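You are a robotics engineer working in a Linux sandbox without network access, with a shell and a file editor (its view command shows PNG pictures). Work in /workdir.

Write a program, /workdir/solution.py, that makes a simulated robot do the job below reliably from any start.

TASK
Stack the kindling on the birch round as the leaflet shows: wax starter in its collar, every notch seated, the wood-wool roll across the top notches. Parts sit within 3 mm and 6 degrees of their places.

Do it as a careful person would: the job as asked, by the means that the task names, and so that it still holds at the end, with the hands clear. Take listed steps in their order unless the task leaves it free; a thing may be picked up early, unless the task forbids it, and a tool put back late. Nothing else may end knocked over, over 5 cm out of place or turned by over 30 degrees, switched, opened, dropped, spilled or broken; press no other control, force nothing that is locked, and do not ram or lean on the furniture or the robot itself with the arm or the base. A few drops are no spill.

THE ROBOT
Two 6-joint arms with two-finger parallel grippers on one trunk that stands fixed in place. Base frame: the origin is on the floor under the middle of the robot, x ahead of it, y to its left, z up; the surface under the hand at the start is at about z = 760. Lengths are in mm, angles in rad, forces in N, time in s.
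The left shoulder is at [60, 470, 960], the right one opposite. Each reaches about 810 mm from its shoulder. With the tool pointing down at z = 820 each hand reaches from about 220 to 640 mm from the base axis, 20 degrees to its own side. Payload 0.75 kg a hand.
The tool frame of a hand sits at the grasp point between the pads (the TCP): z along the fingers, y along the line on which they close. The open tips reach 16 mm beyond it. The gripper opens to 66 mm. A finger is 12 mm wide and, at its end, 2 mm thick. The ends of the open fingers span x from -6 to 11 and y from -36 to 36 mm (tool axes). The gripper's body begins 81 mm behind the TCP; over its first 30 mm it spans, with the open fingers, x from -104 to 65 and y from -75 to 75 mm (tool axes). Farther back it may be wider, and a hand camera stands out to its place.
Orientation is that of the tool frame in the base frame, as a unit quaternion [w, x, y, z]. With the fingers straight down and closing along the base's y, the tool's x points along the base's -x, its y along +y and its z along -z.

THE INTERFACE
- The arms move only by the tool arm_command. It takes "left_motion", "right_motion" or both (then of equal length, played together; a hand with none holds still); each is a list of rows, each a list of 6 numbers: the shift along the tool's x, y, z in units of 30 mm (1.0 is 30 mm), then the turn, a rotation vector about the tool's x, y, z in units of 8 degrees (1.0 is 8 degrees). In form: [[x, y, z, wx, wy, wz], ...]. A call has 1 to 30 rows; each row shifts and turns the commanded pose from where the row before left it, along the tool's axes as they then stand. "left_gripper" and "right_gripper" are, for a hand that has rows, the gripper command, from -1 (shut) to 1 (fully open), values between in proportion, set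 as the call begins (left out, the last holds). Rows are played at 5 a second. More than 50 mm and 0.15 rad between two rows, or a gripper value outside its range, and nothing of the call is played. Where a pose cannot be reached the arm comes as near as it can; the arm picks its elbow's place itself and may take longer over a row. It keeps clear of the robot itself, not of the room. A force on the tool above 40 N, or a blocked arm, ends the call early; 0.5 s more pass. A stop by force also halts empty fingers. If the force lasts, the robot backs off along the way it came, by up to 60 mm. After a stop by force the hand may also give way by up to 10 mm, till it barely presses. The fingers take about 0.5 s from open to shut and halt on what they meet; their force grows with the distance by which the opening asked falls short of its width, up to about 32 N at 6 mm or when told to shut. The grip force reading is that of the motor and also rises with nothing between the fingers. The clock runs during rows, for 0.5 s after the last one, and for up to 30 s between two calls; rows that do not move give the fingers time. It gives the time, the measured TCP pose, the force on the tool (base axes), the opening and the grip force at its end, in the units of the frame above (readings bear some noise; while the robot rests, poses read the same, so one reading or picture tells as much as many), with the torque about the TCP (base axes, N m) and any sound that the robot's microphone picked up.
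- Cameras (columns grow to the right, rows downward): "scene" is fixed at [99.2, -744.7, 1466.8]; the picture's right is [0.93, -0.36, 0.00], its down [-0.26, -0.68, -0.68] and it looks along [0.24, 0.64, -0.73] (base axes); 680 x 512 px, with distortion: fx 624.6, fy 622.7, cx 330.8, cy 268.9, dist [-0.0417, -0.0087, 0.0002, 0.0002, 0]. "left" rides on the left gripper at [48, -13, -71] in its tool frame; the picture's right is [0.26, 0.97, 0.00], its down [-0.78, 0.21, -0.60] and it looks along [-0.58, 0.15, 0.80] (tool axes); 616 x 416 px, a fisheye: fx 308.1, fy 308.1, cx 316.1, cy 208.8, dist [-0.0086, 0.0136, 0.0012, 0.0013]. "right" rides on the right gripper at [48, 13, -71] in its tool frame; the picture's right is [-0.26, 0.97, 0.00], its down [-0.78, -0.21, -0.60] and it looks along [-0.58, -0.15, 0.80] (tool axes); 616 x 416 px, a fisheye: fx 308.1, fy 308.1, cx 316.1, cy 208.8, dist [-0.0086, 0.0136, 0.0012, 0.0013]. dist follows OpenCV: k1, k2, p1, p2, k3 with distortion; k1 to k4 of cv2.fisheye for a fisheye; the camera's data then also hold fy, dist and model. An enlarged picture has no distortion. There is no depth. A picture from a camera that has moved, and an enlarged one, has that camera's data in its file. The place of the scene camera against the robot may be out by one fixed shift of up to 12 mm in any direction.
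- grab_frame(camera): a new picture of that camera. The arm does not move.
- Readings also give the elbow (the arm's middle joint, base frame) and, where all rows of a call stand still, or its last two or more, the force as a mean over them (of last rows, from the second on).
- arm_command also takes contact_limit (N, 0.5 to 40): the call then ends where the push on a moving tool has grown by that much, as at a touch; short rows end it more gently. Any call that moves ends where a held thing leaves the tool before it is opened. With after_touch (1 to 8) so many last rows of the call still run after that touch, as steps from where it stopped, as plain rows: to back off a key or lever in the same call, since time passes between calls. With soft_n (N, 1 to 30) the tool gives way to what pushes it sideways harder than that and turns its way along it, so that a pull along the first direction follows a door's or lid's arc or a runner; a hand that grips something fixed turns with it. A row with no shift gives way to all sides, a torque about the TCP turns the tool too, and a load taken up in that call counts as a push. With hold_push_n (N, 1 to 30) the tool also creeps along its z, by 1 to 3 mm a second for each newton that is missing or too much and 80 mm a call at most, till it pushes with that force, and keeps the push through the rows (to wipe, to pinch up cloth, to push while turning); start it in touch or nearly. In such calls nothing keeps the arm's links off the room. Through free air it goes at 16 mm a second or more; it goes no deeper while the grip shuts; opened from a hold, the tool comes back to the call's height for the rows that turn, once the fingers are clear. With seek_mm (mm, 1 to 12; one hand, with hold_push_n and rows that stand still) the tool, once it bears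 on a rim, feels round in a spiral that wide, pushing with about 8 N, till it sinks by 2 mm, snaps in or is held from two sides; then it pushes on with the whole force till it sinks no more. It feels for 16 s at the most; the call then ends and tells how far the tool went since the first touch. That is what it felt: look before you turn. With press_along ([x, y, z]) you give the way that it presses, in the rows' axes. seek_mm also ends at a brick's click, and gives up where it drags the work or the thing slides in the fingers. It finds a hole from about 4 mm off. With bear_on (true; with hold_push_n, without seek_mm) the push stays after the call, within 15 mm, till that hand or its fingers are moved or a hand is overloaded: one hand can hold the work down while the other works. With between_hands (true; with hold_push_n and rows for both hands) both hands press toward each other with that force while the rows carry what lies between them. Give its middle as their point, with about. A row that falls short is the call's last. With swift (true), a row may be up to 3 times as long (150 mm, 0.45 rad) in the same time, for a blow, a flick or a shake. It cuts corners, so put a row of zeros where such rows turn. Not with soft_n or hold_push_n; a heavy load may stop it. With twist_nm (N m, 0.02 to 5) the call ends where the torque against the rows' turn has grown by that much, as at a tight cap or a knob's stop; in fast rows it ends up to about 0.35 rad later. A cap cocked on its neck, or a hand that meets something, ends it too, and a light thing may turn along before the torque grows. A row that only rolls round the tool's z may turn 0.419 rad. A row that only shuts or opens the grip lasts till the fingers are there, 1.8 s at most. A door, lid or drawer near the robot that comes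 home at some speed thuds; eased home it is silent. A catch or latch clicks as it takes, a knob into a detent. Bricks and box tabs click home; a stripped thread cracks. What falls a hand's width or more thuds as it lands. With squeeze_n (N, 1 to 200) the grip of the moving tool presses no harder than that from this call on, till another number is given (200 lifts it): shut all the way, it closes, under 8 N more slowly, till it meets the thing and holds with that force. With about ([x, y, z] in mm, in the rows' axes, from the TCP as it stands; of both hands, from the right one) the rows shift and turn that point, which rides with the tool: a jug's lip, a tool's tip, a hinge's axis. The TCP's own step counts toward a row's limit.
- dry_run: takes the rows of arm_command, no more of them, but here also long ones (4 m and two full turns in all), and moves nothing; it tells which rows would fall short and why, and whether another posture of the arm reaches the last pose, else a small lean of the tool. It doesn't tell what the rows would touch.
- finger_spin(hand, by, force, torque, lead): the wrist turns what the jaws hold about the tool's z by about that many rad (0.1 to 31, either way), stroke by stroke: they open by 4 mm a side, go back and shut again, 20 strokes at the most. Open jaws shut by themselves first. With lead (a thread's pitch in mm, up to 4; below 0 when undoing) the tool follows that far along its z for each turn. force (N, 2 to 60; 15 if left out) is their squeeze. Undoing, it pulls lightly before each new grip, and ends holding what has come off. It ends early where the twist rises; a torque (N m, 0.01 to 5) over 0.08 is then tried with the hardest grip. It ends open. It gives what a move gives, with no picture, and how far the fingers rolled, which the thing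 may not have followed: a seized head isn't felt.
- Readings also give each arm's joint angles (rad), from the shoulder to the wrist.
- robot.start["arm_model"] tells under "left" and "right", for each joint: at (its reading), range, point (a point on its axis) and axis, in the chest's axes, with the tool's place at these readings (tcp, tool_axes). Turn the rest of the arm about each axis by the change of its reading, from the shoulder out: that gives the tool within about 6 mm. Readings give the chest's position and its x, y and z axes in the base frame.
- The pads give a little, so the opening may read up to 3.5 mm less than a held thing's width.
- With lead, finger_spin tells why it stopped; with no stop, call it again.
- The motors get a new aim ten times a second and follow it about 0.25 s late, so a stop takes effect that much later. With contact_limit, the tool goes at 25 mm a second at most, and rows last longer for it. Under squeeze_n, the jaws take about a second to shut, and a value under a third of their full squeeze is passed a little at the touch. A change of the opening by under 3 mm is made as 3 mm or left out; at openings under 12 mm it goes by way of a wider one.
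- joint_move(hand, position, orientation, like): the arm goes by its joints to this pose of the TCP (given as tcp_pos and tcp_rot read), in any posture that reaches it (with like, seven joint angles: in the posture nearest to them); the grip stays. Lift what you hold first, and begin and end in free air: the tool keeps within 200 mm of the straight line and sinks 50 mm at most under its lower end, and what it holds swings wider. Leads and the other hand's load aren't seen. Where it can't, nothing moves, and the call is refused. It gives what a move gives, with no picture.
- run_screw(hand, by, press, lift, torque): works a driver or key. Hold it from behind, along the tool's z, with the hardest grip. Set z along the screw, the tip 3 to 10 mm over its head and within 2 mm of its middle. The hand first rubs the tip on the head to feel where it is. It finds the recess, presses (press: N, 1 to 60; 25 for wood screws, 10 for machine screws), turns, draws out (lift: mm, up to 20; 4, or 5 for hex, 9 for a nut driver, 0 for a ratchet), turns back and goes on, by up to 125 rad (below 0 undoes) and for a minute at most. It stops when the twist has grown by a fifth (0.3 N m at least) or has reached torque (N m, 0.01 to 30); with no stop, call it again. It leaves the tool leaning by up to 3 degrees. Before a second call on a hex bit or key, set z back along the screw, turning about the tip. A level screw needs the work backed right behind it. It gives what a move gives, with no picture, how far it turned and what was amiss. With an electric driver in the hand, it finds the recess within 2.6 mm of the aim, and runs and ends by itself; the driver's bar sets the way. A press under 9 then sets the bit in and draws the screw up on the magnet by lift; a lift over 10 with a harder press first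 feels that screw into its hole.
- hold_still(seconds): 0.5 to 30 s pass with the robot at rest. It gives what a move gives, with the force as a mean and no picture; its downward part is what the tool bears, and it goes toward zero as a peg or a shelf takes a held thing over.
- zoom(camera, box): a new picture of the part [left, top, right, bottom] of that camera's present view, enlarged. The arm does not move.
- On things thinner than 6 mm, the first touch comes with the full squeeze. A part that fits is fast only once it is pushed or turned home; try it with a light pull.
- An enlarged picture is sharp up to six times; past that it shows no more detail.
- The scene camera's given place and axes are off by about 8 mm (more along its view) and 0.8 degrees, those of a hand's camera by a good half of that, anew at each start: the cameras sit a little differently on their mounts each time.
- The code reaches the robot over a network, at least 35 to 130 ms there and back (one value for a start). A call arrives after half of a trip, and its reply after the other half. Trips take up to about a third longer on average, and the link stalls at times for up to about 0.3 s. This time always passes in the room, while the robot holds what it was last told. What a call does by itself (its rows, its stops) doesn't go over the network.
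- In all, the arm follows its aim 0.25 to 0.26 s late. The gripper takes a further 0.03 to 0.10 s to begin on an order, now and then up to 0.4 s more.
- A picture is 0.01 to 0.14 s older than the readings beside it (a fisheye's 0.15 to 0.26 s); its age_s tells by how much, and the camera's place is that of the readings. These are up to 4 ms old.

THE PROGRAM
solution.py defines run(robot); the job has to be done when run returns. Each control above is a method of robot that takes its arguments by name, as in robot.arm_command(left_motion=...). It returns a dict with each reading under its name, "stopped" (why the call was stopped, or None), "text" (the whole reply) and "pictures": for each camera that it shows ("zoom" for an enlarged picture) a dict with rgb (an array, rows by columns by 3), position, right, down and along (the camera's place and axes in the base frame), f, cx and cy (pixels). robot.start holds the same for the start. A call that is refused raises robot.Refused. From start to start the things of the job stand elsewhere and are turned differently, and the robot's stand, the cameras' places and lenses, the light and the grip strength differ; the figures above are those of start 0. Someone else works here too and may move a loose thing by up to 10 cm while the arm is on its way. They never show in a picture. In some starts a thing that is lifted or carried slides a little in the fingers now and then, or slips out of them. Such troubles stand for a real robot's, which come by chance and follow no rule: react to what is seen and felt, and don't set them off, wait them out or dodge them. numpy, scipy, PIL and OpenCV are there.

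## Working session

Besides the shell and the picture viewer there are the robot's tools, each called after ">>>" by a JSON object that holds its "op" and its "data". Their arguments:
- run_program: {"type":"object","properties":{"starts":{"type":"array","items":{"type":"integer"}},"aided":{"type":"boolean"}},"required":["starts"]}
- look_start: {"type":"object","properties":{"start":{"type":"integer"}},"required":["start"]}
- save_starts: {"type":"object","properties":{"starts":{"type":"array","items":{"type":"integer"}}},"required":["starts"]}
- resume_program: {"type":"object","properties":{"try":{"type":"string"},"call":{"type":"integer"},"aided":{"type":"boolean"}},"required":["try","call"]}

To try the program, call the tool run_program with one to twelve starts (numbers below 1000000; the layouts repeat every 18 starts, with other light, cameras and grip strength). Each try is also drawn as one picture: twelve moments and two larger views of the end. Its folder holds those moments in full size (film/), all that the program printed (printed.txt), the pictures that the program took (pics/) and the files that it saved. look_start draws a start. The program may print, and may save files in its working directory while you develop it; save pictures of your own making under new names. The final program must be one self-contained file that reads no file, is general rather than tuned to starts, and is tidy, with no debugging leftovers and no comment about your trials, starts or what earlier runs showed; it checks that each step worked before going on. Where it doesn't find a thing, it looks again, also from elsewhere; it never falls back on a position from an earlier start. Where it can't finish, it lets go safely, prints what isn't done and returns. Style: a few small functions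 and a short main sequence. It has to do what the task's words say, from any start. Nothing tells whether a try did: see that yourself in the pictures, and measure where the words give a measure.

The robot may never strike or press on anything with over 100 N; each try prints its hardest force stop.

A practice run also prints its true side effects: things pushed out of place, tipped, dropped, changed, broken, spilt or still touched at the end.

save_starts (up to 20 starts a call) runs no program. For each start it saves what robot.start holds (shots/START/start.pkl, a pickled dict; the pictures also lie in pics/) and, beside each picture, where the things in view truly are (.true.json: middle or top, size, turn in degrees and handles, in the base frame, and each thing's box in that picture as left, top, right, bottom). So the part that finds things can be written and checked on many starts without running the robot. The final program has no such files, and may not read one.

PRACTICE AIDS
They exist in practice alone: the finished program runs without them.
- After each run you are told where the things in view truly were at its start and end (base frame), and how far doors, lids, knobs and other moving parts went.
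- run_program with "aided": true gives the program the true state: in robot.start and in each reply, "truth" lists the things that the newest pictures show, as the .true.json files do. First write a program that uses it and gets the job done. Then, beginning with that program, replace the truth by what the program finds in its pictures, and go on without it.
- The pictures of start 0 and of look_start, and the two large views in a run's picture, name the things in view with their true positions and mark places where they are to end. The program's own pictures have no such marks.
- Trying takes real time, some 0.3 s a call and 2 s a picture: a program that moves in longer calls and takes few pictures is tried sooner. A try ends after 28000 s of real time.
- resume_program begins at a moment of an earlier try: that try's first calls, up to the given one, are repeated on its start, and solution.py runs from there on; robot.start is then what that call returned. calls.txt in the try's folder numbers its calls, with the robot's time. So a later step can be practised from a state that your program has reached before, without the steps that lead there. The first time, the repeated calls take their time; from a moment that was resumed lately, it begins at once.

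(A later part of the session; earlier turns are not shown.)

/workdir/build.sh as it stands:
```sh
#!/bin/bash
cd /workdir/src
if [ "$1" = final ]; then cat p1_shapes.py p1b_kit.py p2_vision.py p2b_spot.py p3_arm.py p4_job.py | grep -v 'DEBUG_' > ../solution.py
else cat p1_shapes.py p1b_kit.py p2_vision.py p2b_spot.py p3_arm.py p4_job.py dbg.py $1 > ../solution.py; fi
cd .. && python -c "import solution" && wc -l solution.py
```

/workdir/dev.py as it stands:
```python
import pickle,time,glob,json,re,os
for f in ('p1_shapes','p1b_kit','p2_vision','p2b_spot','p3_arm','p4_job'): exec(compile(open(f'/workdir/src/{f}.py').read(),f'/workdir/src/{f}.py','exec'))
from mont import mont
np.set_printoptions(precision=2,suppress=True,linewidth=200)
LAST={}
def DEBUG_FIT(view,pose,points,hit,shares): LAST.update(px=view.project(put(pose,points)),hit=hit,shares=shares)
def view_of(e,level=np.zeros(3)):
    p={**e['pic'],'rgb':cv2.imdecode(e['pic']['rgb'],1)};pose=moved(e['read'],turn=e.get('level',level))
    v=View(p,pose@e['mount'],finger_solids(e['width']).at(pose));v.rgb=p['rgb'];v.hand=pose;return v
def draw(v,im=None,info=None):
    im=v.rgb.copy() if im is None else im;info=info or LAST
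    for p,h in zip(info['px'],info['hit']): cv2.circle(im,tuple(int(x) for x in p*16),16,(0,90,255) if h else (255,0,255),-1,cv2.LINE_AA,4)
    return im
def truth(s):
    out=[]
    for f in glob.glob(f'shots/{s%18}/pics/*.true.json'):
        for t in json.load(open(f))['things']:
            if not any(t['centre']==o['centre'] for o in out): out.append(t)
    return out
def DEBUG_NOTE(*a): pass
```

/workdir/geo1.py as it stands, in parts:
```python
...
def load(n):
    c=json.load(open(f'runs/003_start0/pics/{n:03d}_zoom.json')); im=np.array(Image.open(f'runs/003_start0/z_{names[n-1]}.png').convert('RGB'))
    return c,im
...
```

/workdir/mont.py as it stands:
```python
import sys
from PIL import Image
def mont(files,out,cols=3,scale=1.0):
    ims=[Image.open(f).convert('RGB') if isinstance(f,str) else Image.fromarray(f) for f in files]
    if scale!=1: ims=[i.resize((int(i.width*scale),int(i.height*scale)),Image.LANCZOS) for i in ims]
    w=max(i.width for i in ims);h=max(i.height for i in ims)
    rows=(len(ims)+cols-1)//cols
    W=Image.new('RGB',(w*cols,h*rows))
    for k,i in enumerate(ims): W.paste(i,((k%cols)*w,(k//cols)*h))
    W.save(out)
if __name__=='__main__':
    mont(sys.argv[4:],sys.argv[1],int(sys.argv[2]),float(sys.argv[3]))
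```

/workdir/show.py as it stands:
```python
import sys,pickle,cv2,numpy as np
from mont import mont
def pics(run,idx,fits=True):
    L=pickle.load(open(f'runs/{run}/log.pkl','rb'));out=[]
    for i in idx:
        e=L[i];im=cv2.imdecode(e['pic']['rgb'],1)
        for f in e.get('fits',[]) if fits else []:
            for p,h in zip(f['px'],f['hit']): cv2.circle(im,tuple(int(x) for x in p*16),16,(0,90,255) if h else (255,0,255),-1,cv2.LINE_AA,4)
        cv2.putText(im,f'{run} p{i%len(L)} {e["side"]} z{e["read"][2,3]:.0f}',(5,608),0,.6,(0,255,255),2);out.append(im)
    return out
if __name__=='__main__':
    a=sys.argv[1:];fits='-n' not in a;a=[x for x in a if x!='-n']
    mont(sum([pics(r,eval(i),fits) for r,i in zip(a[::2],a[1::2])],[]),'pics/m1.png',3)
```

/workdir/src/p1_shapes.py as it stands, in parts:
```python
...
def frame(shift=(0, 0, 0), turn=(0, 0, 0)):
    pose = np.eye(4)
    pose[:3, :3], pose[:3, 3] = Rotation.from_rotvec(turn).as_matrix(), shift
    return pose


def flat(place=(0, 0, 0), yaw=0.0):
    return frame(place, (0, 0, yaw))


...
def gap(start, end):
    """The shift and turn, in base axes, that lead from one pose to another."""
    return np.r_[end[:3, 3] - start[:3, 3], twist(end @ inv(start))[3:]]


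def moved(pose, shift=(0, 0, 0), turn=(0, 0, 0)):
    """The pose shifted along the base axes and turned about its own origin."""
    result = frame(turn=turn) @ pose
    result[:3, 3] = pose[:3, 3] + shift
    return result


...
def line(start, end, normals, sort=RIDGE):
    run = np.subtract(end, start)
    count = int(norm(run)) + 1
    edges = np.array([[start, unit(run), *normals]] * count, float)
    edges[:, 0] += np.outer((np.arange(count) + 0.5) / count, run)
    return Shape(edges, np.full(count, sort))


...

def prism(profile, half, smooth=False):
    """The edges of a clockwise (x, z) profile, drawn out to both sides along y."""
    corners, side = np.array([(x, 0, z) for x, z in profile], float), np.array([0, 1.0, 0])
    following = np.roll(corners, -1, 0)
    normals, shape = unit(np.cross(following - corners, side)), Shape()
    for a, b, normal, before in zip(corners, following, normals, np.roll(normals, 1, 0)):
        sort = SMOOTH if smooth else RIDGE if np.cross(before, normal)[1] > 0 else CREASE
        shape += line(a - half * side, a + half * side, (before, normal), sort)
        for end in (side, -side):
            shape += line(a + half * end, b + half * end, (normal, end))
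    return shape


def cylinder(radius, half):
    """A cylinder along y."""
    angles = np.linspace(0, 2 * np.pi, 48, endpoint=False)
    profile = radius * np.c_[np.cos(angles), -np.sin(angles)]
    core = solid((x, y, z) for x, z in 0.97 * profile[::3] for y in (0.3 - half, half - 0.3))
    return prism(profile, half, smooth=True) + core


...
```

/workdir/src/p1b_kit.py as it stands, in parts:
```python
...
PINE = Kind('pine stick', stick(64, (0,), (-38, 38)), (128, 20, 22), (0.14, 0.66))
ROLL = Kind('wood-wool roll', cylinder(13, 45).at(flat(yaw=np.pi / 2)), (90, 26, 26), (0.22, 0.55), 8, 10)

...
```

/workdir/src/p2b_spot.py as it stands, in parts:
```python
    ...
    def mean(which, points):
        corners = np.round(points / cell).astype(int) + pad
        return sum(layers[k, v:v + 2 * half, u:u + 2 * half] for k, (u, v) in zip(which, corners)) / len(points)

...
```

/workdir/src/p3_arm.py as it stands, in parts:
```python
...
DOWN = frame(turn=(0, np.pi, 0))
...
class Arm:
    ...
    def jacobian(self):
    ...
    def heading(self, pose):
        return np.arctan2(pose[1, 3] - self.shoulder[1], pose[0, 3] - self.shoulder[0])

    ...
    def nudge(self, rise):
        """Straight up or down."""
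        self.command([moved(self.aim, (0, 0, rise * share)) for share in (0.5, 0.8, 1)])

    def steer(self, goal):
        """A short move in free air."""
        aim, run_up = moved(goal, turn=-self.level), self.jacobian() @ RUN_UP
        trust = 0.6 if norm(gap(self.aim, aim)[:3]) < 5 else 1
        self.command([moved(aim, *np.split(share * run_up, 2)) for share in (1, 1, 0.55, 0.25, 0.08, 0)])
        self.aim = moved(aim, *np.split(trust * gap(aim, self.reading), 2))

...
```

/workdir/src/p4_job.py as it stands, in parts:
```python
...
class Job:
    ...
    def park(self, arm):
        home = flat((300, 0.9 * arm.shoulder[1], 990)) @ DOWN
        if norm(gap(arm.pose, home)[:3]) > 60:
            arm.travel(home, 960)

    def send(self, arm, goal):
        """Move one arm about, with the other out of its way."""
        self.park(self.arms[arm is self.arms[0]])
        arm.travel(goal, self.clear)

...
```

```bash
cd /workdir && python - <<'EOF'
def sub(f,a,b,n=1):
    s=open(f).read(); assert a in s,(f,a); open(f,'w').write(s.replace(a,b,n))
sub('src/p1_shapes.py','def prism(profile, half, smooth=False):','def prism(profile, half, smooth=False, taper=1):')
sub('src/p1_shapes.py','line(a + half * end, b + half * end, (normal, end))','line(taper * a + half * end, taper * b + half * end, (normal, end))')
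sub('src/p1_shapes.py','''def cylinder(radius, half):
    """A cylinder along y."""''','''def cylinder(radius, half, taper=1):
    """A cylinder along y, its end faces narrower by the taper."""''')
sub('src/p1_shapes.py','0.97 * profile[::3]','0.97 * taper * profile[::3]')
sub('src/p1_shapes.py','prism(profile, half, smooth=True) + core','prism(profile, half, True, taper) + core')
sub('src/p1b_kit.py','cylinder(13, 45)','cylinder(13.85, 45, 0.863)')
sub('src/p1b_kit.py','82.9','82.7')
EOF
cat > src/probe_desc.py <<'EOF'
def run(robot):
    job=Job(robot);out=[];rng=np.random.default_rng(0)
    for a in job.arms: job.park(a)
    for k,x,y,lean in ((0,400,120,0),(1,390,-70,0.18),(0,380,220,0),(0,480,118,0)):
        arm=job.arms[k];g=flat((x,y,865));g=flat((x,y,865),arm.heading(g))@frame(turn=(0,-lean,0))@DOWN
        job.send(arm,moved(g,(0,0,30)));cmd=[arm.aim]
        old=arm.command
        def command(aims,**o):
            cmd[0]=cmd[0]@inv(arm.aim)@aims[-1];old(aims,**o)
            out.append(dict(pose=(k,x,y),style=style,stage=stage,cmd=cmd[0],aim=aims[-1],read=arm.reading,q=np.array(arm.joints),J=arm.jacobian()))
        arm.command=command
        for rep in range(6):
            for style in 'ABC':
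                stage=0;arm.steer(moved(g,rng.normal(size=3)*.5))
                stage=1
                if style=='A': arm.nudge(-14)
                if style=='B': arm.nudge(-6);stage=2;arm.nudge(-8)
                if style=='C': arm.command([moved(arm.aim,(0,0,-2*i)) for i in range(1,8)])
        arm.command=old
    pickle.dump(out,open('desc.pkl','wb'))
EOF
./build.sh probe_desc.py
```

```text
892 solution.py
```

>>> {"op": "run_program", "data": {"starts": [0,1], "aided": true}}

```text
start 0: the program ran to its end; ended at 299 s after 176 calls; force stops 0; side effects: none; picture: runs/012_start0/film.png
truly, at the start (base frame, mm): birch round middle [388.0, -73.0, 784.0], turned -94.0 degrees; notched oak stick middle [373.0, 317.0, 776.0], turned 177.0 degrees; notched oak stick middle [370.0, -415.0, 776.0], turned -180.0 degrees; notched birch stick middle [370.0, -468.0, 776.0], turned -180.0 degrees; notched birch stick middle [368.0, 211.0, 776.0], turned 177.0 degrees; notched cherry stick middle [371.0, 264.0, 776.0], turned 177.0 degrees; notched cherry stick middle [370.0, -309.0, 776.0], turned -180.0 degrees; notched pine stick middle [370.0, -362.0, 776.0], turned -180.0 degrees; notched pine stick middle [366.0, 158.0, 776.0], turned 177.0 degrees; wax starter middle [333.0, 103.0, 777.0], turned 87.0 degrees; wood-wool roll middle [370.0, -254.0, 779.0], turned 90.0 degrees; green kindling tray middle [368.0, 209.0, 765.0], turned -93.0 degrees; black kindling tray middle [370.0, -360.0, 765.0], turned -90.0 degrees; kindling leaflet middle [648.0, -92.0, 893.0], turned -85.0 degrees; teaspoon middle [590.0, -440.0, 767.0], turned 170.0 degrees
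truly, at the end (base frame, mm): birch round middle [388.0, -73.0, 784.0], turned -94.0 degrees; notched oak stick middle [373.0, 317.0, 776.0], turned 177.0 degrees; notched oak stick middle [370.0, -415.0, 776.0], turned -180.0 degrees; notched birch stick middle [370.0, -468.0, 776.0], turned -180.0 degrees; notched birch stick middle [368.0, 211.0, 776.0], turned 177.0 degrees; notched cherry stick middle [371.0, 264.0, 776.0], turned 177.0 degrees; notched cherry stick middle [370.0, -309.0, 776.0], turned -180.0 degrees; notched pine stick middle [370.0, -362.0, 776.0], turned -180.0 degrees; notched pine stick middle [366.0, 158.0, 776.0], turned 177.0 degrees; wax starter middle [333.0, 103.0, 777.0], turned 87.0 degrees; wood-wool roll middle [370.0, -254.0, 779.0], turned 90.0 degrees; green kindling tray middle [368.0, 209.0, 765.0], turned -93.0 degrees; television remote middle [619.0, 280.0, 772.0], turned -180.0 degrees; black kindling tray middle [370.0, -360.0, 765.0], turned -90.0 degrees; kindling leaflet middle [648.0, -92.0, 893.0], turned -85.0 degrees; left table drawer middle [410.0, 300.0, 650.0], slid to 0.0 (shut 0.0, open 330.0)
truly, parts that move: left table drawer slides from 0 (shut) to 330 (open) mm: 0 at the start, 0 to 0 on the way, 0 at the end

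start 1: the program ran to its end; ended at 299 s after 176 calls; force stops 0; side effects: none; picture: runs/012_start1/film.png
truly, at the start (base frame, mm): birch round middle [416.0, 121.0, 784.0], turned -91.0 degrees; notched oak stick middle [368.0, 518.0, 776.0], turned 179.0 degrees; notched oak stick middle [370.0, -215.0, 776.0], turned -180.0 degrees; notched birch stick middle [370.0, -268.0, 776.0], turned -180.0 degrees; notched birch stick middle [366.0, 412.0, 776.0], turned 179.0 degrees; notched cherry stick middle [367.0, 465.0, 776.0], turned 179.0 degrees; notched cherry stick middle [370.0, -109.0, 776.0], turned 180.0 degrees; notched pine stick middle [370.0, -162.0, 776.0], turned -180.0 degrees; notched pine stick middle [364.0, 359.0, 776.0], turned 179.0 degrees; wax starter middle [333.0, 304.0, 777.0], turned 89.0 degrees; wood-wool roll middle [370.0, -54.0, 779.0], turned 90.0 degrees; black kindling tray middle [370.0, -160.0, 765.0], turned -90.0 degrees; green kindling tray middle [366.0, 410.0, 765.0], turned -91.0 degrees; teaspoon middle [590.0, -240.0, 767.0], turned 170.0 degrees; right table drawer middle [410.0, -200.0, 650.0], slid to 0.0 (shut 0.0, open 330.0); kindling leaflet middle [656.0, 128.0, 893.0], turned -88.0 degrees
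truly, at the end (base frame, mm): birch round middle [416.0, 121.0, 784.0], turned -91.0 degrees; notched oak stick middle [368.0, 518.0, 776.0], turned 179.0 degrees; notched oak stick middle [370.0, -215.0, 776.0], turned -180.0 degrees; notched birch stick middle [370.0, -268.0, 776.0], turned -180.0 degrees; notched birch stick middle [366.0, 412.0, 776.0], turned 179.0 degrees; notched cherry stick middle [367.0, 465.0, 776.0], turned 179.0 degrees; notched cherry stick middle [370.0, -109.0, 776.0], turned 180.0 degrees; notched pine stick middle [370.0, -162.0, 776.0], turned -180.0 degrees; notched pine stick middle [364.0, 359.0, 776.0], turned 179.0 degrees; wax starter middle [333.0, 304.0, 777.0], turned 89.0 degrees; wood-wool roll middle [370.0, -54.0, 779.0], turned 90.0 degrees; kindling leaflet middle [656.0, 128.0, 893.0], turned -88.0 degrees; orange t-shirt middle [366.0, -476.0, 803.0], its own corners (two of the hem, then the upper outer ends) [[409.0, -395.0, 768.0], [435.0, -563.0, 778.0], [382.0, -541.0, 767.0], [365.0, -441.0, 767.0]], the middle of its top edge [308.0, -564.0, 773.0], 19% lying open; flat t-shirt basket middle [380.0, -465.0, 775.0], turned 90.0 degrees; black kindling tray middle [370.0, -160.0, 765.0], turned -90.0 degrees; green kindling tray middle [366.0, 410.0, 765.0], turned -91.0 degrees
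truly, parts that move: right table drawer slides from 0 (shut) to 330 (open) mm: 0 at the start, 0 to 0 on the way, 0 at the end; left table drawer slides from 0 (shut) to 330 (open) mm: 0 at the start, 0 to 0 on the way, 0 at the end
```

```bash
cd /workdir && cat > t14.py <<'EOF'
from dev import *
import sys
for run in sys.argv[1:]:
    D=pickle.load(open(f'runs/{run}/desc.pkl','rb'))
    for P in dict.fromkeys(d['pose'] for d in D):
        E=[d for d in D if d['pose']==P];h=np.arctan2(P[2]-(470,-470)[P[0]],P[1]-60);R=flat(yaw=-h)[:3,:3]
        e=lambda d:np.linalg.solve(d['J'],gap(d['read'],d['cmd']))*1000
        print(run,P,'desc dq/14mm',np.round(np.linalg.solve(E[0]['J'],[0,0,-14,0,0,0])*1000))
        for st in dict.fromkeys(d['style'] for d in D):
            rows=[];
            for i,d in enumerate(E):
                if d['style']==st and d['stage']==0: s=d
                if d['style']==st and d['stage']>0 and (i+1==len(E) or E[i+1]['stage']==0): rows.append(np.r_[R@gap(s['read'],d['read'])[:3],e(d)-e(s),R@gap(d['cmd'],d['read'])[:3]])
            rows=np.array(rows);print('  ',st,'drift',rows[:,:3].mean(0).round(1),'sd',rows[:,:3].std(0).round(1),'dlag',rows[:,3:9].mean(0).round(1),'final sd',rows[:,9:].std(0).round(1))
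        print('   steer sd',np.std([R@gap(d['cmd'],d['read'])[:3] for d in E if d['stage']==0],0).round(1),np.std([e(d) for d in E if d['stage']==0],0).round(1))
EOF
python t14.py 012_start0 012_start1
```

```text
012_start0 (0, 400, 120) desc dq/14mm [ -0.  18.  18.   0. -37.  -0.]
   A drift [ -0.2   0.4 -13.4] sd [0.5 0.4 0.8] dlag [ 0.1  0.3  1.7  1.  -3.9  0.6] final sd [0.7 0.4 0.5]
   B drift [ -0.4   0.5 -14.6] sd [0.4 0.5 0.2] dlag [ 0.7 -1.2 -0.   0.5 -1.6 -0.1] final sd [0.7 0.3 0.3]
   C drift [ -0.2   0.6 -14.4] sd [0.4 0.3 0.4] dlag [-0.  -1.2  0.9  2.5 -1.8  0.3] final sd [0.7 0.2 0.2]
   steer sd [0.6 0.6 0.5] [1.5 2.  3.1 2.3 2.  2.8]
012_start0 (1, 390, -70) desc dq/14mm [  0.  19.  17.  -0. -36.   0.]
   A drift [ -0.1  -0.5 -13.6] sd [0.3 0.4 0.6] dlag [ 1.5  0.3  1.4 -1.5 -2.9  1.8] final sd [0.6 0.7 0.4]
   B drift [  0.2  -0.4 -13.1] sd [0.8 0.4 1. ] dlag [ 0.9  0.6  2.5 -0.3 -3.3  0.7] final sd [0.7 0.8 0.5]
   C drift [ -0.6  -0.4 -13.8] sd [0.6 0.3 0.5] dlag [ 0.6  2.  -2.6  0.6  0.3  0.2] final sd [0.4 0.7 0.5]
   steer sd [0.7 1.  0.9] [2.3 2.4 5.1 2.6 4.2 4. ]
012_start0 (0, 380, 220) desc dq/14mm [  0.  25.  16.  -0. -41.   0.]
   A drift [ -0.1   0.3 -13.7] sd [0.1 0.4 0.3] dlag [ 0.9  0.7  0.1 -0.6 -1.3  1.2] final sd [0.4 0.5 0.4]
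   B drift [  0.2   0.4 -13.7] sd [0.4 0.4 0.4] dlag [ 0.5 -0.5  2.1  1.1 -3.  -0.5] final sd [0.5 0.5 0.3]
   C drift [  0.1   0.2 -13.3] sd [0.4 0.2 1. ] dlag [ 0.2  1.3  1.   0.5 -2.1 -0.4] final sd [0.4 0.4 0.5]
   steer sd [0.5 0.6 0.6] [1.8 1.7 2.  2.4 1.8 3.5]
012_start0 (0, 480, 118) desc dq/14mm [  0.  14.  22.  -0. -36.   0.]
   A drift [ -0.1   0.3 -13.2] sd [0.8 0.2 0.8] dlag [ 0.5  0.4  1.7 -0.  -3.2  0.9] final sd [0.5 0.3 0.7]
   B drift [  0.8   0.5 -12.1] sd [0.9 0.4 2.1] dlag [ 0.4  0.5  5.5  1.6 -3.7  0. ] final sd [0.5 0.4 0.5]
   C drift [  0.1   0.5 -13.8] sd [0.5 0.6 1.1] dlag [ 1.  -0.5  1.5 -0.1 -1.3  1.3] final sd [0.4 0.5 0.5]
   steer sd [0.6 0.5 1.3] [1.3 2.9 5.6 2.5 4.3 2.9]
012_start1 (0, 400, 120) desc dq/14mm [  0.  18.  18.  -0. -36.   0.]
   A drift [  0.2   0.  -13.7] sd [0.6 0.1 0.5] dlag [-0.3 -1.1  3.3  0.9 -3.7 -1.7] final sd [0.6 0.3 0.5]
   B drift [ -0.2   0.4 -13.8] sd [0.4 0.4 0.6] dlag [ 0.9 -0.4  1.7 -0.  -3.8  0.5] final sd [0.6 0.2 0.5]
   C drift [ -0.7   0.2 -13.1] sd [0.3 0.2 0.5] dlag [ 0.4  1.8  0.4  0.4 -4.9 -0.3] final sd [0.6 0.4 0.4]
   steer sd [0.6 0.5 0.7] [1.3 2.4 3.3 2.  3.  3.1]
012_start1 (1, 390, -70) desc dq/14mm [  0.  19.  17.   0. -36.  -0.]
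   A drift [ -0.4  -0.5 -13.7] sd [0.4 0.4 0.4] dlag [ 0.6  1.6 -1.5  0.9 -0.5  0.5] final sd [0.5 0.7 0.2]
   B drift [  0.2  -0.5 -14.2] sd [0.8 0.4 1.2] dlag [ 1.  -1.1  1.4 -0.7 -0.9  2.1] final sd [0.3 1.  0.4]
   C drift [ -0.3  -0.4 -13.6] sd [0.3 0.4 0.6] dlag [ 0.4  0.   1.6  0.8 -3.9  0.5] final sd [0.4 0.8 0.4]
   steer sd [0.7 0.9 1. ] [1.9 2.  4.5 1.9 3.9 3.3]
012_start1 (0, 380, 220) desc dq/14mm [ -0.  24.  16.   0. -41.  -0.]
   A drift [ -0.    0.5 -14. ] sd [0.6 0.4 0.6] dlag [ 0.7  0.6 -0.7  0.4  0.3  0.7] final sd [0.6 0.4 0.7]
   B drift [ -0.2   0.5 -13.6] sd [0.4 0.3 0.4] dlag [ 1.   1.4 -0.6  0.1 -1.3  0.8] final sd [0.6 0.3 0.5]
   C drift [ -0.1   0.3 -13.9] sd [1.  0.3 0.7] dlag [ 0.3  0.5 -0.3  0.7 -0.5 -0.7] final sd [0.5 0.5 0.4]
   steer sd [0.6 0.5 0.7] [0.9 1.7 2.5 2.  2.6 2.8]
012_start1 (0, 480, 118) desc dq/14mm [  0.  14.  22.  -0. -36.   0.]
   A drift [ -0.5   0.4 -13.4] sd [0.2 0.5 0.5] dlag [ 0.9  1.4 -0.6 -0.4 -2.   1.6] final sd [0.3 0.5 0.7]
   B drift [ -0.1   0.7 -13.6] sd [0.2 0.5 0.6] dlag [ 1.2 -0.1  1.4  0.4 -2.2  1.6] final sd [0.5 0.6 0.6]
   C drift [  0.    0.5 -13.4] sd [0.4 0.6 1.1] dlag [ 1.  -1.2  4.4 -0.4 -5.2  1.4] final sd [0.5 0.4 0.7]
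   steer sd [0.5 0.7 0.8] [1.2 2.9 5.  1.6 3.8 2.9]
```

```bash
cd /workdir && python - <<'EOF'
from dev import *
L=pickle.load(open('runs/011_start0/log.pkl','rb'))
for i in range(9,22):
    e=L[i];T={t['name']:t for t in e['truth']};w,r=T['wax starter'],T['birch round']
    h=np.arctan2(r['centre'][1]+470,r['centre'][0]-60);R=flat(yaw=-h)[:3,:3]
    fs=e['fits'];d=fs[0]['pose'][:3,3]-fs[-1]['pose'][:3,3]
    print(i,e['side'],'true',R@(np.subtract(w['centre'],r['centre'])-(0,0,6.6)),w['tilt'],'meas',R@d,'read',R@(e['read'][:3,3]-L[11]['read'][:3,3]),'F',e['F'], 'tilt %.1f'%np.degrees(np.arccos(-e['read'][2,2])))
EOF
python show.py 011_start0 "[9,10,11,12,13,17]"
```

```text
9 right true [ 3.45 -1.04 67.4 ] 2 meas [ 4.63 -0.87 68.53] read [ 0.57 -1.47 50.7 ] F [-0.6, 0.9, 1.8] tilt 24.0
10 right true [-1.41  0.13 21.4 ] 3 meas [-0.32 -0.53 22.02] read [-4.15 -0.32  4.9 ] F [-0.5, -1.4, 1.2] tilt 25.6
11 right true [ 2.18  0.5  17.4 ] 1 meas [ 2.47 -0.03 16.52] read [0. 0. 0.] F [-5.4, -4.2, 16.4] tilt 22.9
12 right true [ 0.   0.  21.4] 2 meas [ 0.94  0.33 21.38] read [-2.27  0.07  5.  ] F [0.4, 1.0, 1.8] tilt 21.5
13 right true [ 1.41 -0.13 17.4 ] 0 meas [ 1.46 -0.13 16.59] read [-1.1  -0.39  0.3 ] F [-3.5, -4.7, 15.8] tilt 22.7
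14 right true [ 0.64 -0.77 22.4 ] 2 meas [ 1.52  0.6  22.5 ] read [-2.19 -0.64  5.4 ] F [1.1, 0.6, 2.8] tilt 21.5
15 right true [ 2.82 -0.27 17.4 ] 1 meas [ 3.1  -0.76 16.65] read [ 0.16 -1.29  0.2 ] F [-2.2, -1.8, 12.5] tilt 22.8
16 right true [ 0.   0.  23.4] 1 meas [ 1.21  0.36 22.96] read [-2.33  0.15  6.4 ] F [1.3, 1.2, 1.7] tilt 22.2
17 right true [ 0.77  0.64 17.4 ] 1 meas [ 1.33 -0.03 16.6 ] read [-1.67 -0.34  0.2 ] F [-3.5, -3.9, 14.8] tilt 22.6
18 right true [ 0.   0.  22.4] 2 meas [ 1.34  0.62 22.92] read [-2.57 -0.18  6.  ] F [1.0, 1.8, 2.4] tilt 21.9
19 right true [ 0.64 -0.77 17.4 ] 1 meas [ 0.96 -1.04 16.74] read [-2.48 -1.4   0.3 ] F [-4.1, -4.4, 14.9] tilt 22.8
20 right true [-2.31 -1.91 66.4 ] 2 meas [-0.72 -0.34 66.03] read [-4.85 -1.67 49.2 ] F [1.4, 1.4, 3.0] tilt 21.9
21 right true [-0.13 -1.41 22.4 ] 1 meas [ 0.79 -0.89 22.46] read [-2.91 -1.5   5.6 ] F [0.8, 1.3, 2.4] tilt 22.5
```

View /workdir/pics/m1.png

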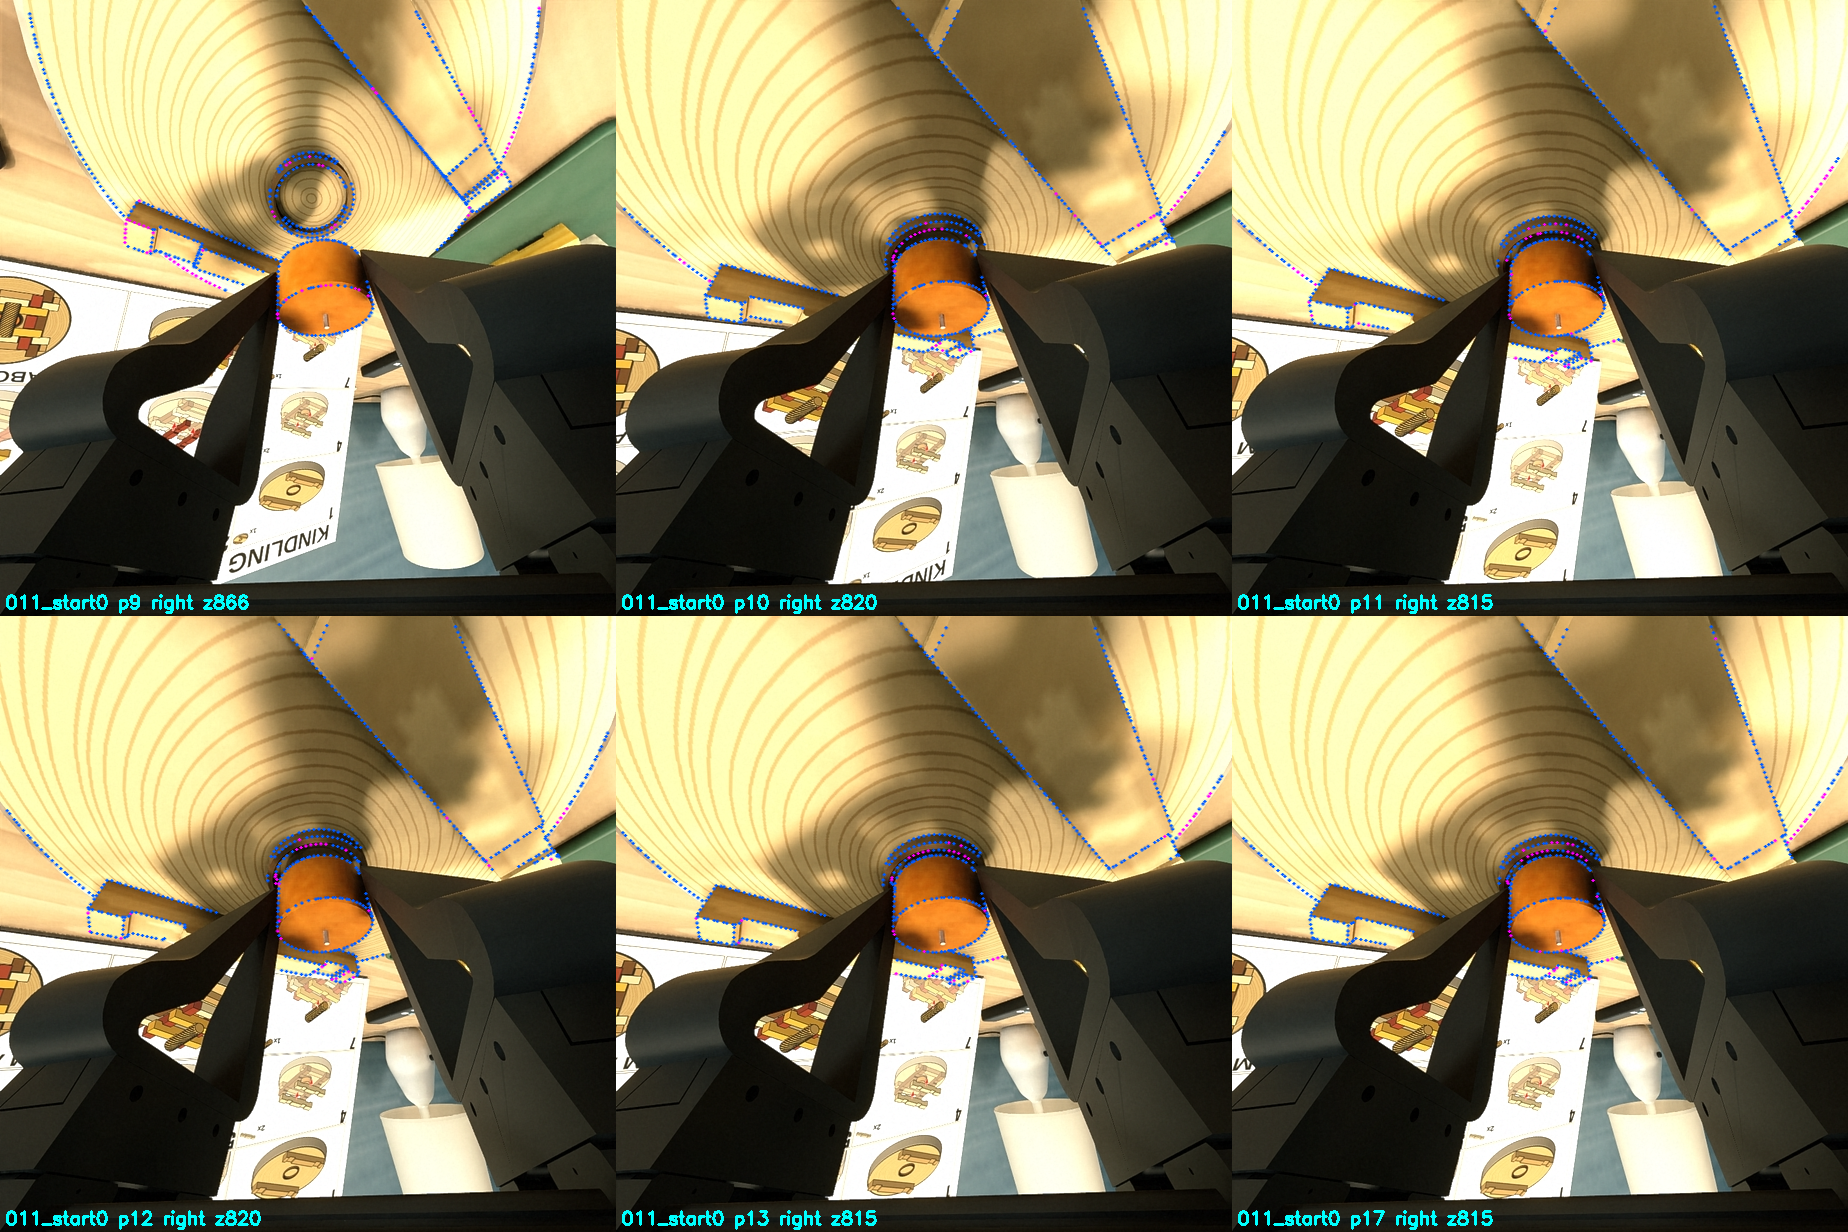

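```bash
cd /workdir && awk '$3~/^p(4[3-9]|5[0-1]|6[5-9])$/' runs/011_start1/notes.txt | cut -c1-140; echo; awk '$3~/^p(19|2[0-2]|3[7-9]|4[0-9]|5[0-5]|6[5-8]|10[0-4])$/' runs/011_start3/notes.txt | grep -v misfit | cut -c1-130; grep MOVE runs/011_start13/notes.txt; cat > tr.py <<'EOF'
import pickle,sys
L=pickle.load(open(f'runs/{sys.argv[1]}/log.pkl','rb'))
for i in eval(sys.argv[3]):
    print(i,L[i]['side'],L[i]['width'],L[i]['read'][:3,3].round(),[(t['centre'],t['yaw'],t['tilt']) for t in L[i]['truth'] or [] if sys.argv[2] in t['name'] and 'tray' not in t['name']])
EOF
python tr.py 011_start1 cherry "range(43,51)"; python tr.py 011_start1 pine "range(65,69)"
```

```text
t263 c158 p43 recognise cherry stick 1.15 0.95 0.64 [371 -112 775 yaw 0 tilt 0.8]
t266 c161 p44 track 0.98 [0.0 -0.4 -0.2 -0.9 -0.2 -0.0]
t270 c163 p44 grasp error [-0.8 11.6 17.6 1.7 -1.0 0.1]
t273 c165 p44 width 0.00
t273 c165 p44 MISHAP the cherry stick is not in the fingers
t277 c168 p45 recognise cherry stick 1.17 0.97 0.72 [373 -109 776 yaw 0 tilt 1.8]
t282 c171 p46 track 0.99 [0.3 -0.4 0.8 -0.4 -0.1 0.2]
t286 c173 p46 grasp error [-1.0 12.1 17.7 1.7 -1.1 0.0]
t288 c175 p46 width 0.00
t288 c175 p46 MISHAP the cherry stick is not in the fingers
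t293 c178 p47 recognise cherry stick 1.15 0.94 0.73 [373 -110 775 yaw 0 tilt 0.8]
t298 c181 p48 track 0.97 [0.4 -1.5 0.1 -0.6 -0.1 -0.0]
t302 c183 p48 grasp error [0.3 -0.2 0.0 0.1 0.1 0.3]
t304 c185 p48 width 19.10
t307 c186 p48 MOVE stopped in row 8 (right hand): the held thing left the tool; the commanded pose is now the measured one  [314 -87 891 yaw
t307 c186 p48 SOUND ['heard: thud']
t307 c186 p48 MISHAP the right arm stopped: stopped in row 8 (right hand): the held thing left the tool; the commanded pose is now the measu
t311 c189 p49 recognise cherry stick 1.00 0.96 0.61 [354 -109 775 yaw 2 tilt 0.2]
t315 c191 p50 recognise cherry stick 1.14 0.97 0.67 [354 -111 775 yaw 2 tilt 1.4]
t318 c194 p51 track 0.98 [-0.0 -1.6 -0.4 -2.2 -0.4 0.0]
t322 c196 p51 grasp error [-0.4 0.8 0.9 0.1 -0.1 0.1]
t325 c198 p51 width 18.70
t414 c253 p65 recognise pine stick 0.88 0.97 0.23 [371 -161 776 yaw 0 tilt 0.7]
t418 c256 p66 track 0.96 [-0.1 -1.8 -0.7 2.4 0.0 -0.2]
t422 c258 p66 grasp error [-0.3 0.2 -1.6 -0.5 0.1 0.4]
t424 c260 p66 width 19.10
t426 c261 p66 MOVE stopped in row 5 (right hand): the held thing left the tool; the commanded pose is now the measured one  [368 -168 898 ya
t426 c261 p66 MISHAP the right arm stopped: stopped in row 5 (right hand): the held thing left the tool; the commanded pose is now the measu
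t430 c264 p67 recognise pine stick 1.01 0.97 0.47 [367 -170 775 yaw 1 tilt 0.4]
t435 c267 p68 track 0.94 [0.4 -0.8 -0.1 -1.6 -0.7 0.1]
t438 c269 p68 grasp error [1.1 0.4 0.9 0.2 -0.2 -0.0]
t441 c271 p68 width 19.40
t445 c273 p69 held 0.95 [-1.2 -0.1 -2.2 -1.4 -0.0 0.0]
t448 c275 p69 deck [120.5 -0.6 843.7]

t107 c60 p19 recognise oak stick 1.07 0.91 0.73 [469 -209 775 yaw 2 tilt 5.4]
t111 c63 p20 track 0.81 [0.6 -6.5 2.0 0.6 0.6 0.3]
t115 c65 p20 grasp error [1.5 9.8 17.5 0.9 -1.5 -0.5]
t122 c67 p20 width 0.00
t122 c67 p20 MISHAP the oak stick is not in the fingers
t126 c70 p21 recognise oak stick 1.08 0.95 0.85 [469 -200 780 yaw 0 tilt 5.1]
t130 c73 p22 track 1.00 [1.4 -3.6 -1.4 0.1 -0.3 0.0]
t135 c75 p22 grasp error [-0.5 0.3 1.0 -0.1 -0.1 -0.3]
t137 c77 p22 width 19.20
t221 c130 p37 recognise birch stick 0.90 0.51 0.86 [483 -285 750 yaw 2 tilt 1.9]
t221 c130 p37 recognise birch stick 0.79 0.51 0.23 [537 -225 783 yaw -89 tilt 0.5]
t221 c130 p37 recognise birch stick 0.77 0.38 0.70 [373 -242 772 yaw -89 tilt 0.3]
t221 c130 p37 recognise birch stick 0.75 0.46 0.75 [431 -286 749 yaw 1 tilt 1.7]
t224 c132 p38 recognise birch stick 0.96 0.55 0.83 [477 -285 758 yaw 1 tilt 1.1]
t224 c132 p38 recognise birch stick 0.80 0.39 0.74 [432 -287 755 yaw 1 tilt 3.1]
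t224 c132 p38 recognise birch stick 0.74 0.54 0.71 [526 -285 755 yaw 2 tilt 2.0]
t224 c132 p38 recognise birch stick 0.72 0.34 0.47 [455 -227 788 yaw 87 tilt 0.6]
t228 c134 p39 recognise birch stick 0.90 0.26 0.90 [442 -134 783 yaw 1 tilt 1.3]
t228 c134 p39 recognise birch stick 0.90 0.60 0.86 [372 -190 775 yaw -89 tilt 1.0]
t228 c134 p39 recognise birch stick 0.86 0.49 0.40 [538 -193 781 yaw -90 tilt 0.7]
t228 c134 p39 recognise birch stick 0.83 0.35 0.73 [497 -132 777 yaw 1 tilt 0.6]
t257 c150 p46 recognise birch stick 0.89 0.73 0.89 [481 -284 758 yaw 1 tilt 1.7]
t260 c152 p47 recognise birch stick 0.91 0.62 0.76 [503 -282 757 yaw 1 tilt 0.8]
t260 c152 p47 recognise birch stick 0.87 0.45 0.75 [463 -282 760 yaw 2 tilt 1.3]
t260 c152 p47 recognise birch stick 0.73 0.40 0.16 [548 -230 779 yaw 85 tilt 0.5]
t260 c152 p47 recognise birch stick 0.72 0.61 0.48 [394 -284 758 yaw 2 tilt 0.8]
t263 c154 p48 recognise birch stick 0.85 0.44 0.79 [493 -285 746 yaw 2 tilt 0.5]
t263 c154 p48 recognise birch stick 0.81 0.31 0.69 [413 -283 757 yaw -1 tilt 0.1]
t263 c154 p48 recognise birch stick 0.75 0.19 0.31 [526 -257 787 yaw 1 tilt 1.0]
t263 c154 p48 recognise birch stick 0.73 0.49 0.27 [550 -221 782 yaw 88 tilt 1.3]
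t266 c156 p49 recognise birch stick 0.87 0.59 0.33 [490 -262 774 yaw 1 tilt 3.1]
t266 c156 p49 recognise birch stick 0.74 0.24 0.02 [444 -289 801 yaw 2 tilt 1.4]
t266 c156 p49 recognise birch stick 0.71 0.34 0.50 [465 -200 783 yaw -89 tilt 0.9]
t266 c156 p49 recognise birch stick 0.70 0.38 0.35 [550 -200 775 yaw -94 tilt 0.6]
t361 c211 p65 recognise cherry stick 1.21 0.87 0.72 [475 468 778 yaw 4 tilt 3.4]
t364 c214 p66 track 0.04 [4.9 -7.2 0.7 -0.6 -0.1 -0.7]
t364 c214 p66 MISHAP the cherry stick is no longer where it was
t368 c217 p67 recognise cherry stick 1.02 0.92 0.73 [463 527 776 yaw 3 tilt 0.7]
t371 c219 p68 recognise cherry stick 1.14 0.95 0.70 [468 527 775 yaw 4 tilt 0.3]
t584 c348 p100 held 0.84 [-1.0 -1.1 -5.1 0.4 0.1 -0.3]
t587 c350 p100 deck [120.5 -3.3 848.8]
t600 c356 p101 recognise wood-wool roll 1.23 0.82 0.67 [121 -6 847 yaw -89 tilt 0.6]
t603 c359 p102 track 0.71 [2.8 -0.5 2.1 -0.0 -0.2 -0.6]
t607 c361 p102 grasp error [-0.2 -0.2 -0.5 0.0 -0.1 -0.2]
t611 c363 p102 width 26.30
t614 c365 p103 held 0.61 [-0.7 -0.3 -5.3 0.1 2.9 -0.3]
t614 c365 p103 held 0.62 [-0.5 -0.1 -6.5 0.0 3.4 -0.5]
t614 c365 p103 MISHAP the wood-wool roll is not to be seen in the fingers
t617 c367 p104 held 0.61 [-1.6 0.6 -2.2 -0.3 -0.9 0.0]
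t617 c367 p104 held 0.65 [-0.4 -0.0 -6.6 0.0 3.7 -0.6]
t617 c367 p104 MISHAP the wood-wool roll is not to be seen in the fingers
t420 c254 p72 MOVE None  [121 -1 852 yaw -90 tilt 177.9]
43 right 65.9 [ 325. -116.  861.] [([367.0, 465.0, 776.0], 179.0, 0), ([370.0, -109.0, 776.0], 180.0, 0)]
44 right 41.8 [ 371. -113.  816.] [([367.0, 465.0, 776.0], 179.0, 0), ([370.0, -109.0, 776.0], 180.0, 0)]
45 right 65.9 [ 344. -159.  845.] [([367.0, 465.0, 776.0], 179.0, 0), ([372.0, -107.0, 776.0], -180.0, 0)]
46 right 41.8 [ 374. -121.  799.] [([367.0, 465.0, 776.0], 179.0, 0), ([372.0, -107.0, 776.0], -180.0, 0)]
47 right 65.9 [ 343. -159.  843.] [([367.0, 465.0, 776.0], 179.0, 0), ([372.0, -107.0, 776.0], 180.0, 0)]
48 right 42.1 [ 374. -123.  796.] [([367.0, 465.0, 776.0], 179.0, 0), ([372.0, -108.0, 776.0], 180.0, 0)]
49 right 65.9 [ 291. -118.  866.] [([367.0, 465.0, 776.0], 179.0, 0), ([352.0, -105.0, 776.0], -178.0, 0)]
50 right 65.9 [ 314. -108.  866.] [([367.0, 465.0, 776.0], 179.0, 0), ([352.0, -105.0, 776.0], -178.0, 0)]
65 right 65.9 [ 334. -171.  862.] [([370.0, -162.0, 776.0], 180.0, 0), ([364.0, 359.0, 776.0], 179.0, 0)]
66 right 41.8 [ 372. -162.  817.] [([370.0, -162.0, 776.0], 180.0, 0), ([364.0, 359.0, 776.0], 179.0, 0)]
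67 right 65.9 [ 343. -193.  865.] [([366.0, -167.0, 776.0], -179.0, 0), ([364.0, 359.0, 776.0], 179.0, 0)]
68 right 41.8 [ 370. -167.  821.] [([366.0, -167.0, 776.0], -179.0, 0), ([364.0, 359.0, 776.0], 179.0, 0)]
```

```bash
cd /workdir && python show.py 011_start3 "[37,38,49]" -n; python tr.py 011_start3 birch "[37,38,49,56,57]"; grep recognise runs/011_start3/notes.txt | awk '$3~/^p5/' | cut -c1-120 | tail -8
```

```text
37 right 65.9 [ 392. -271.  860.] [([476.0, 118.0, 784.0], -93.0, 0), ([468.0, -265.0, 776.0], -180.0, 0), ([524.0, 116.0, 825.0], 87.0, 0)]
38 right 65.9 [ 445. -272.  860.] [([476.0, 118.0, 784.0], -93.0, 0), ([468.0, -265.0, 776.0], -180.0, 0), ([524.0, 116.0, 825.0], 87.0, 0)]
49 right 65.9 [ 494. -252.  860.] [([476.0, 118.0, 784.0], -93.0, 0), ([468.0, -265.0, 776.0], -180.0, 0), ([524.0, 116.0, 825.0], 87.0, 0)]
56 right 65.9 [ 426. -246.  859.] [([476.0, 118.0, 784.0], -93.0, 0), ([468.0, -265.0, 776.0], -180.0, 0), ([524.0, 116.0, 825.0], 87.0, 0)]
57 right 42.2 [ 468. -257.  814.] [([476.0, 118.0, 784.0], -93.0, 0), ([468.0, -265.0, 776.0], -180.0, 0), ([524.0, 116.0, 825.0], 87.0, 0)]
t296 c172 p56 recognise birch stick 0.89 0.93 0.50 [467 -259 775 yaw 2 tilt 1.8]
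t328 c189 p59 recognise birch stick 0.72 0.90 0.35 [116 -4 846 yaw -88 tilt 2.3]
```

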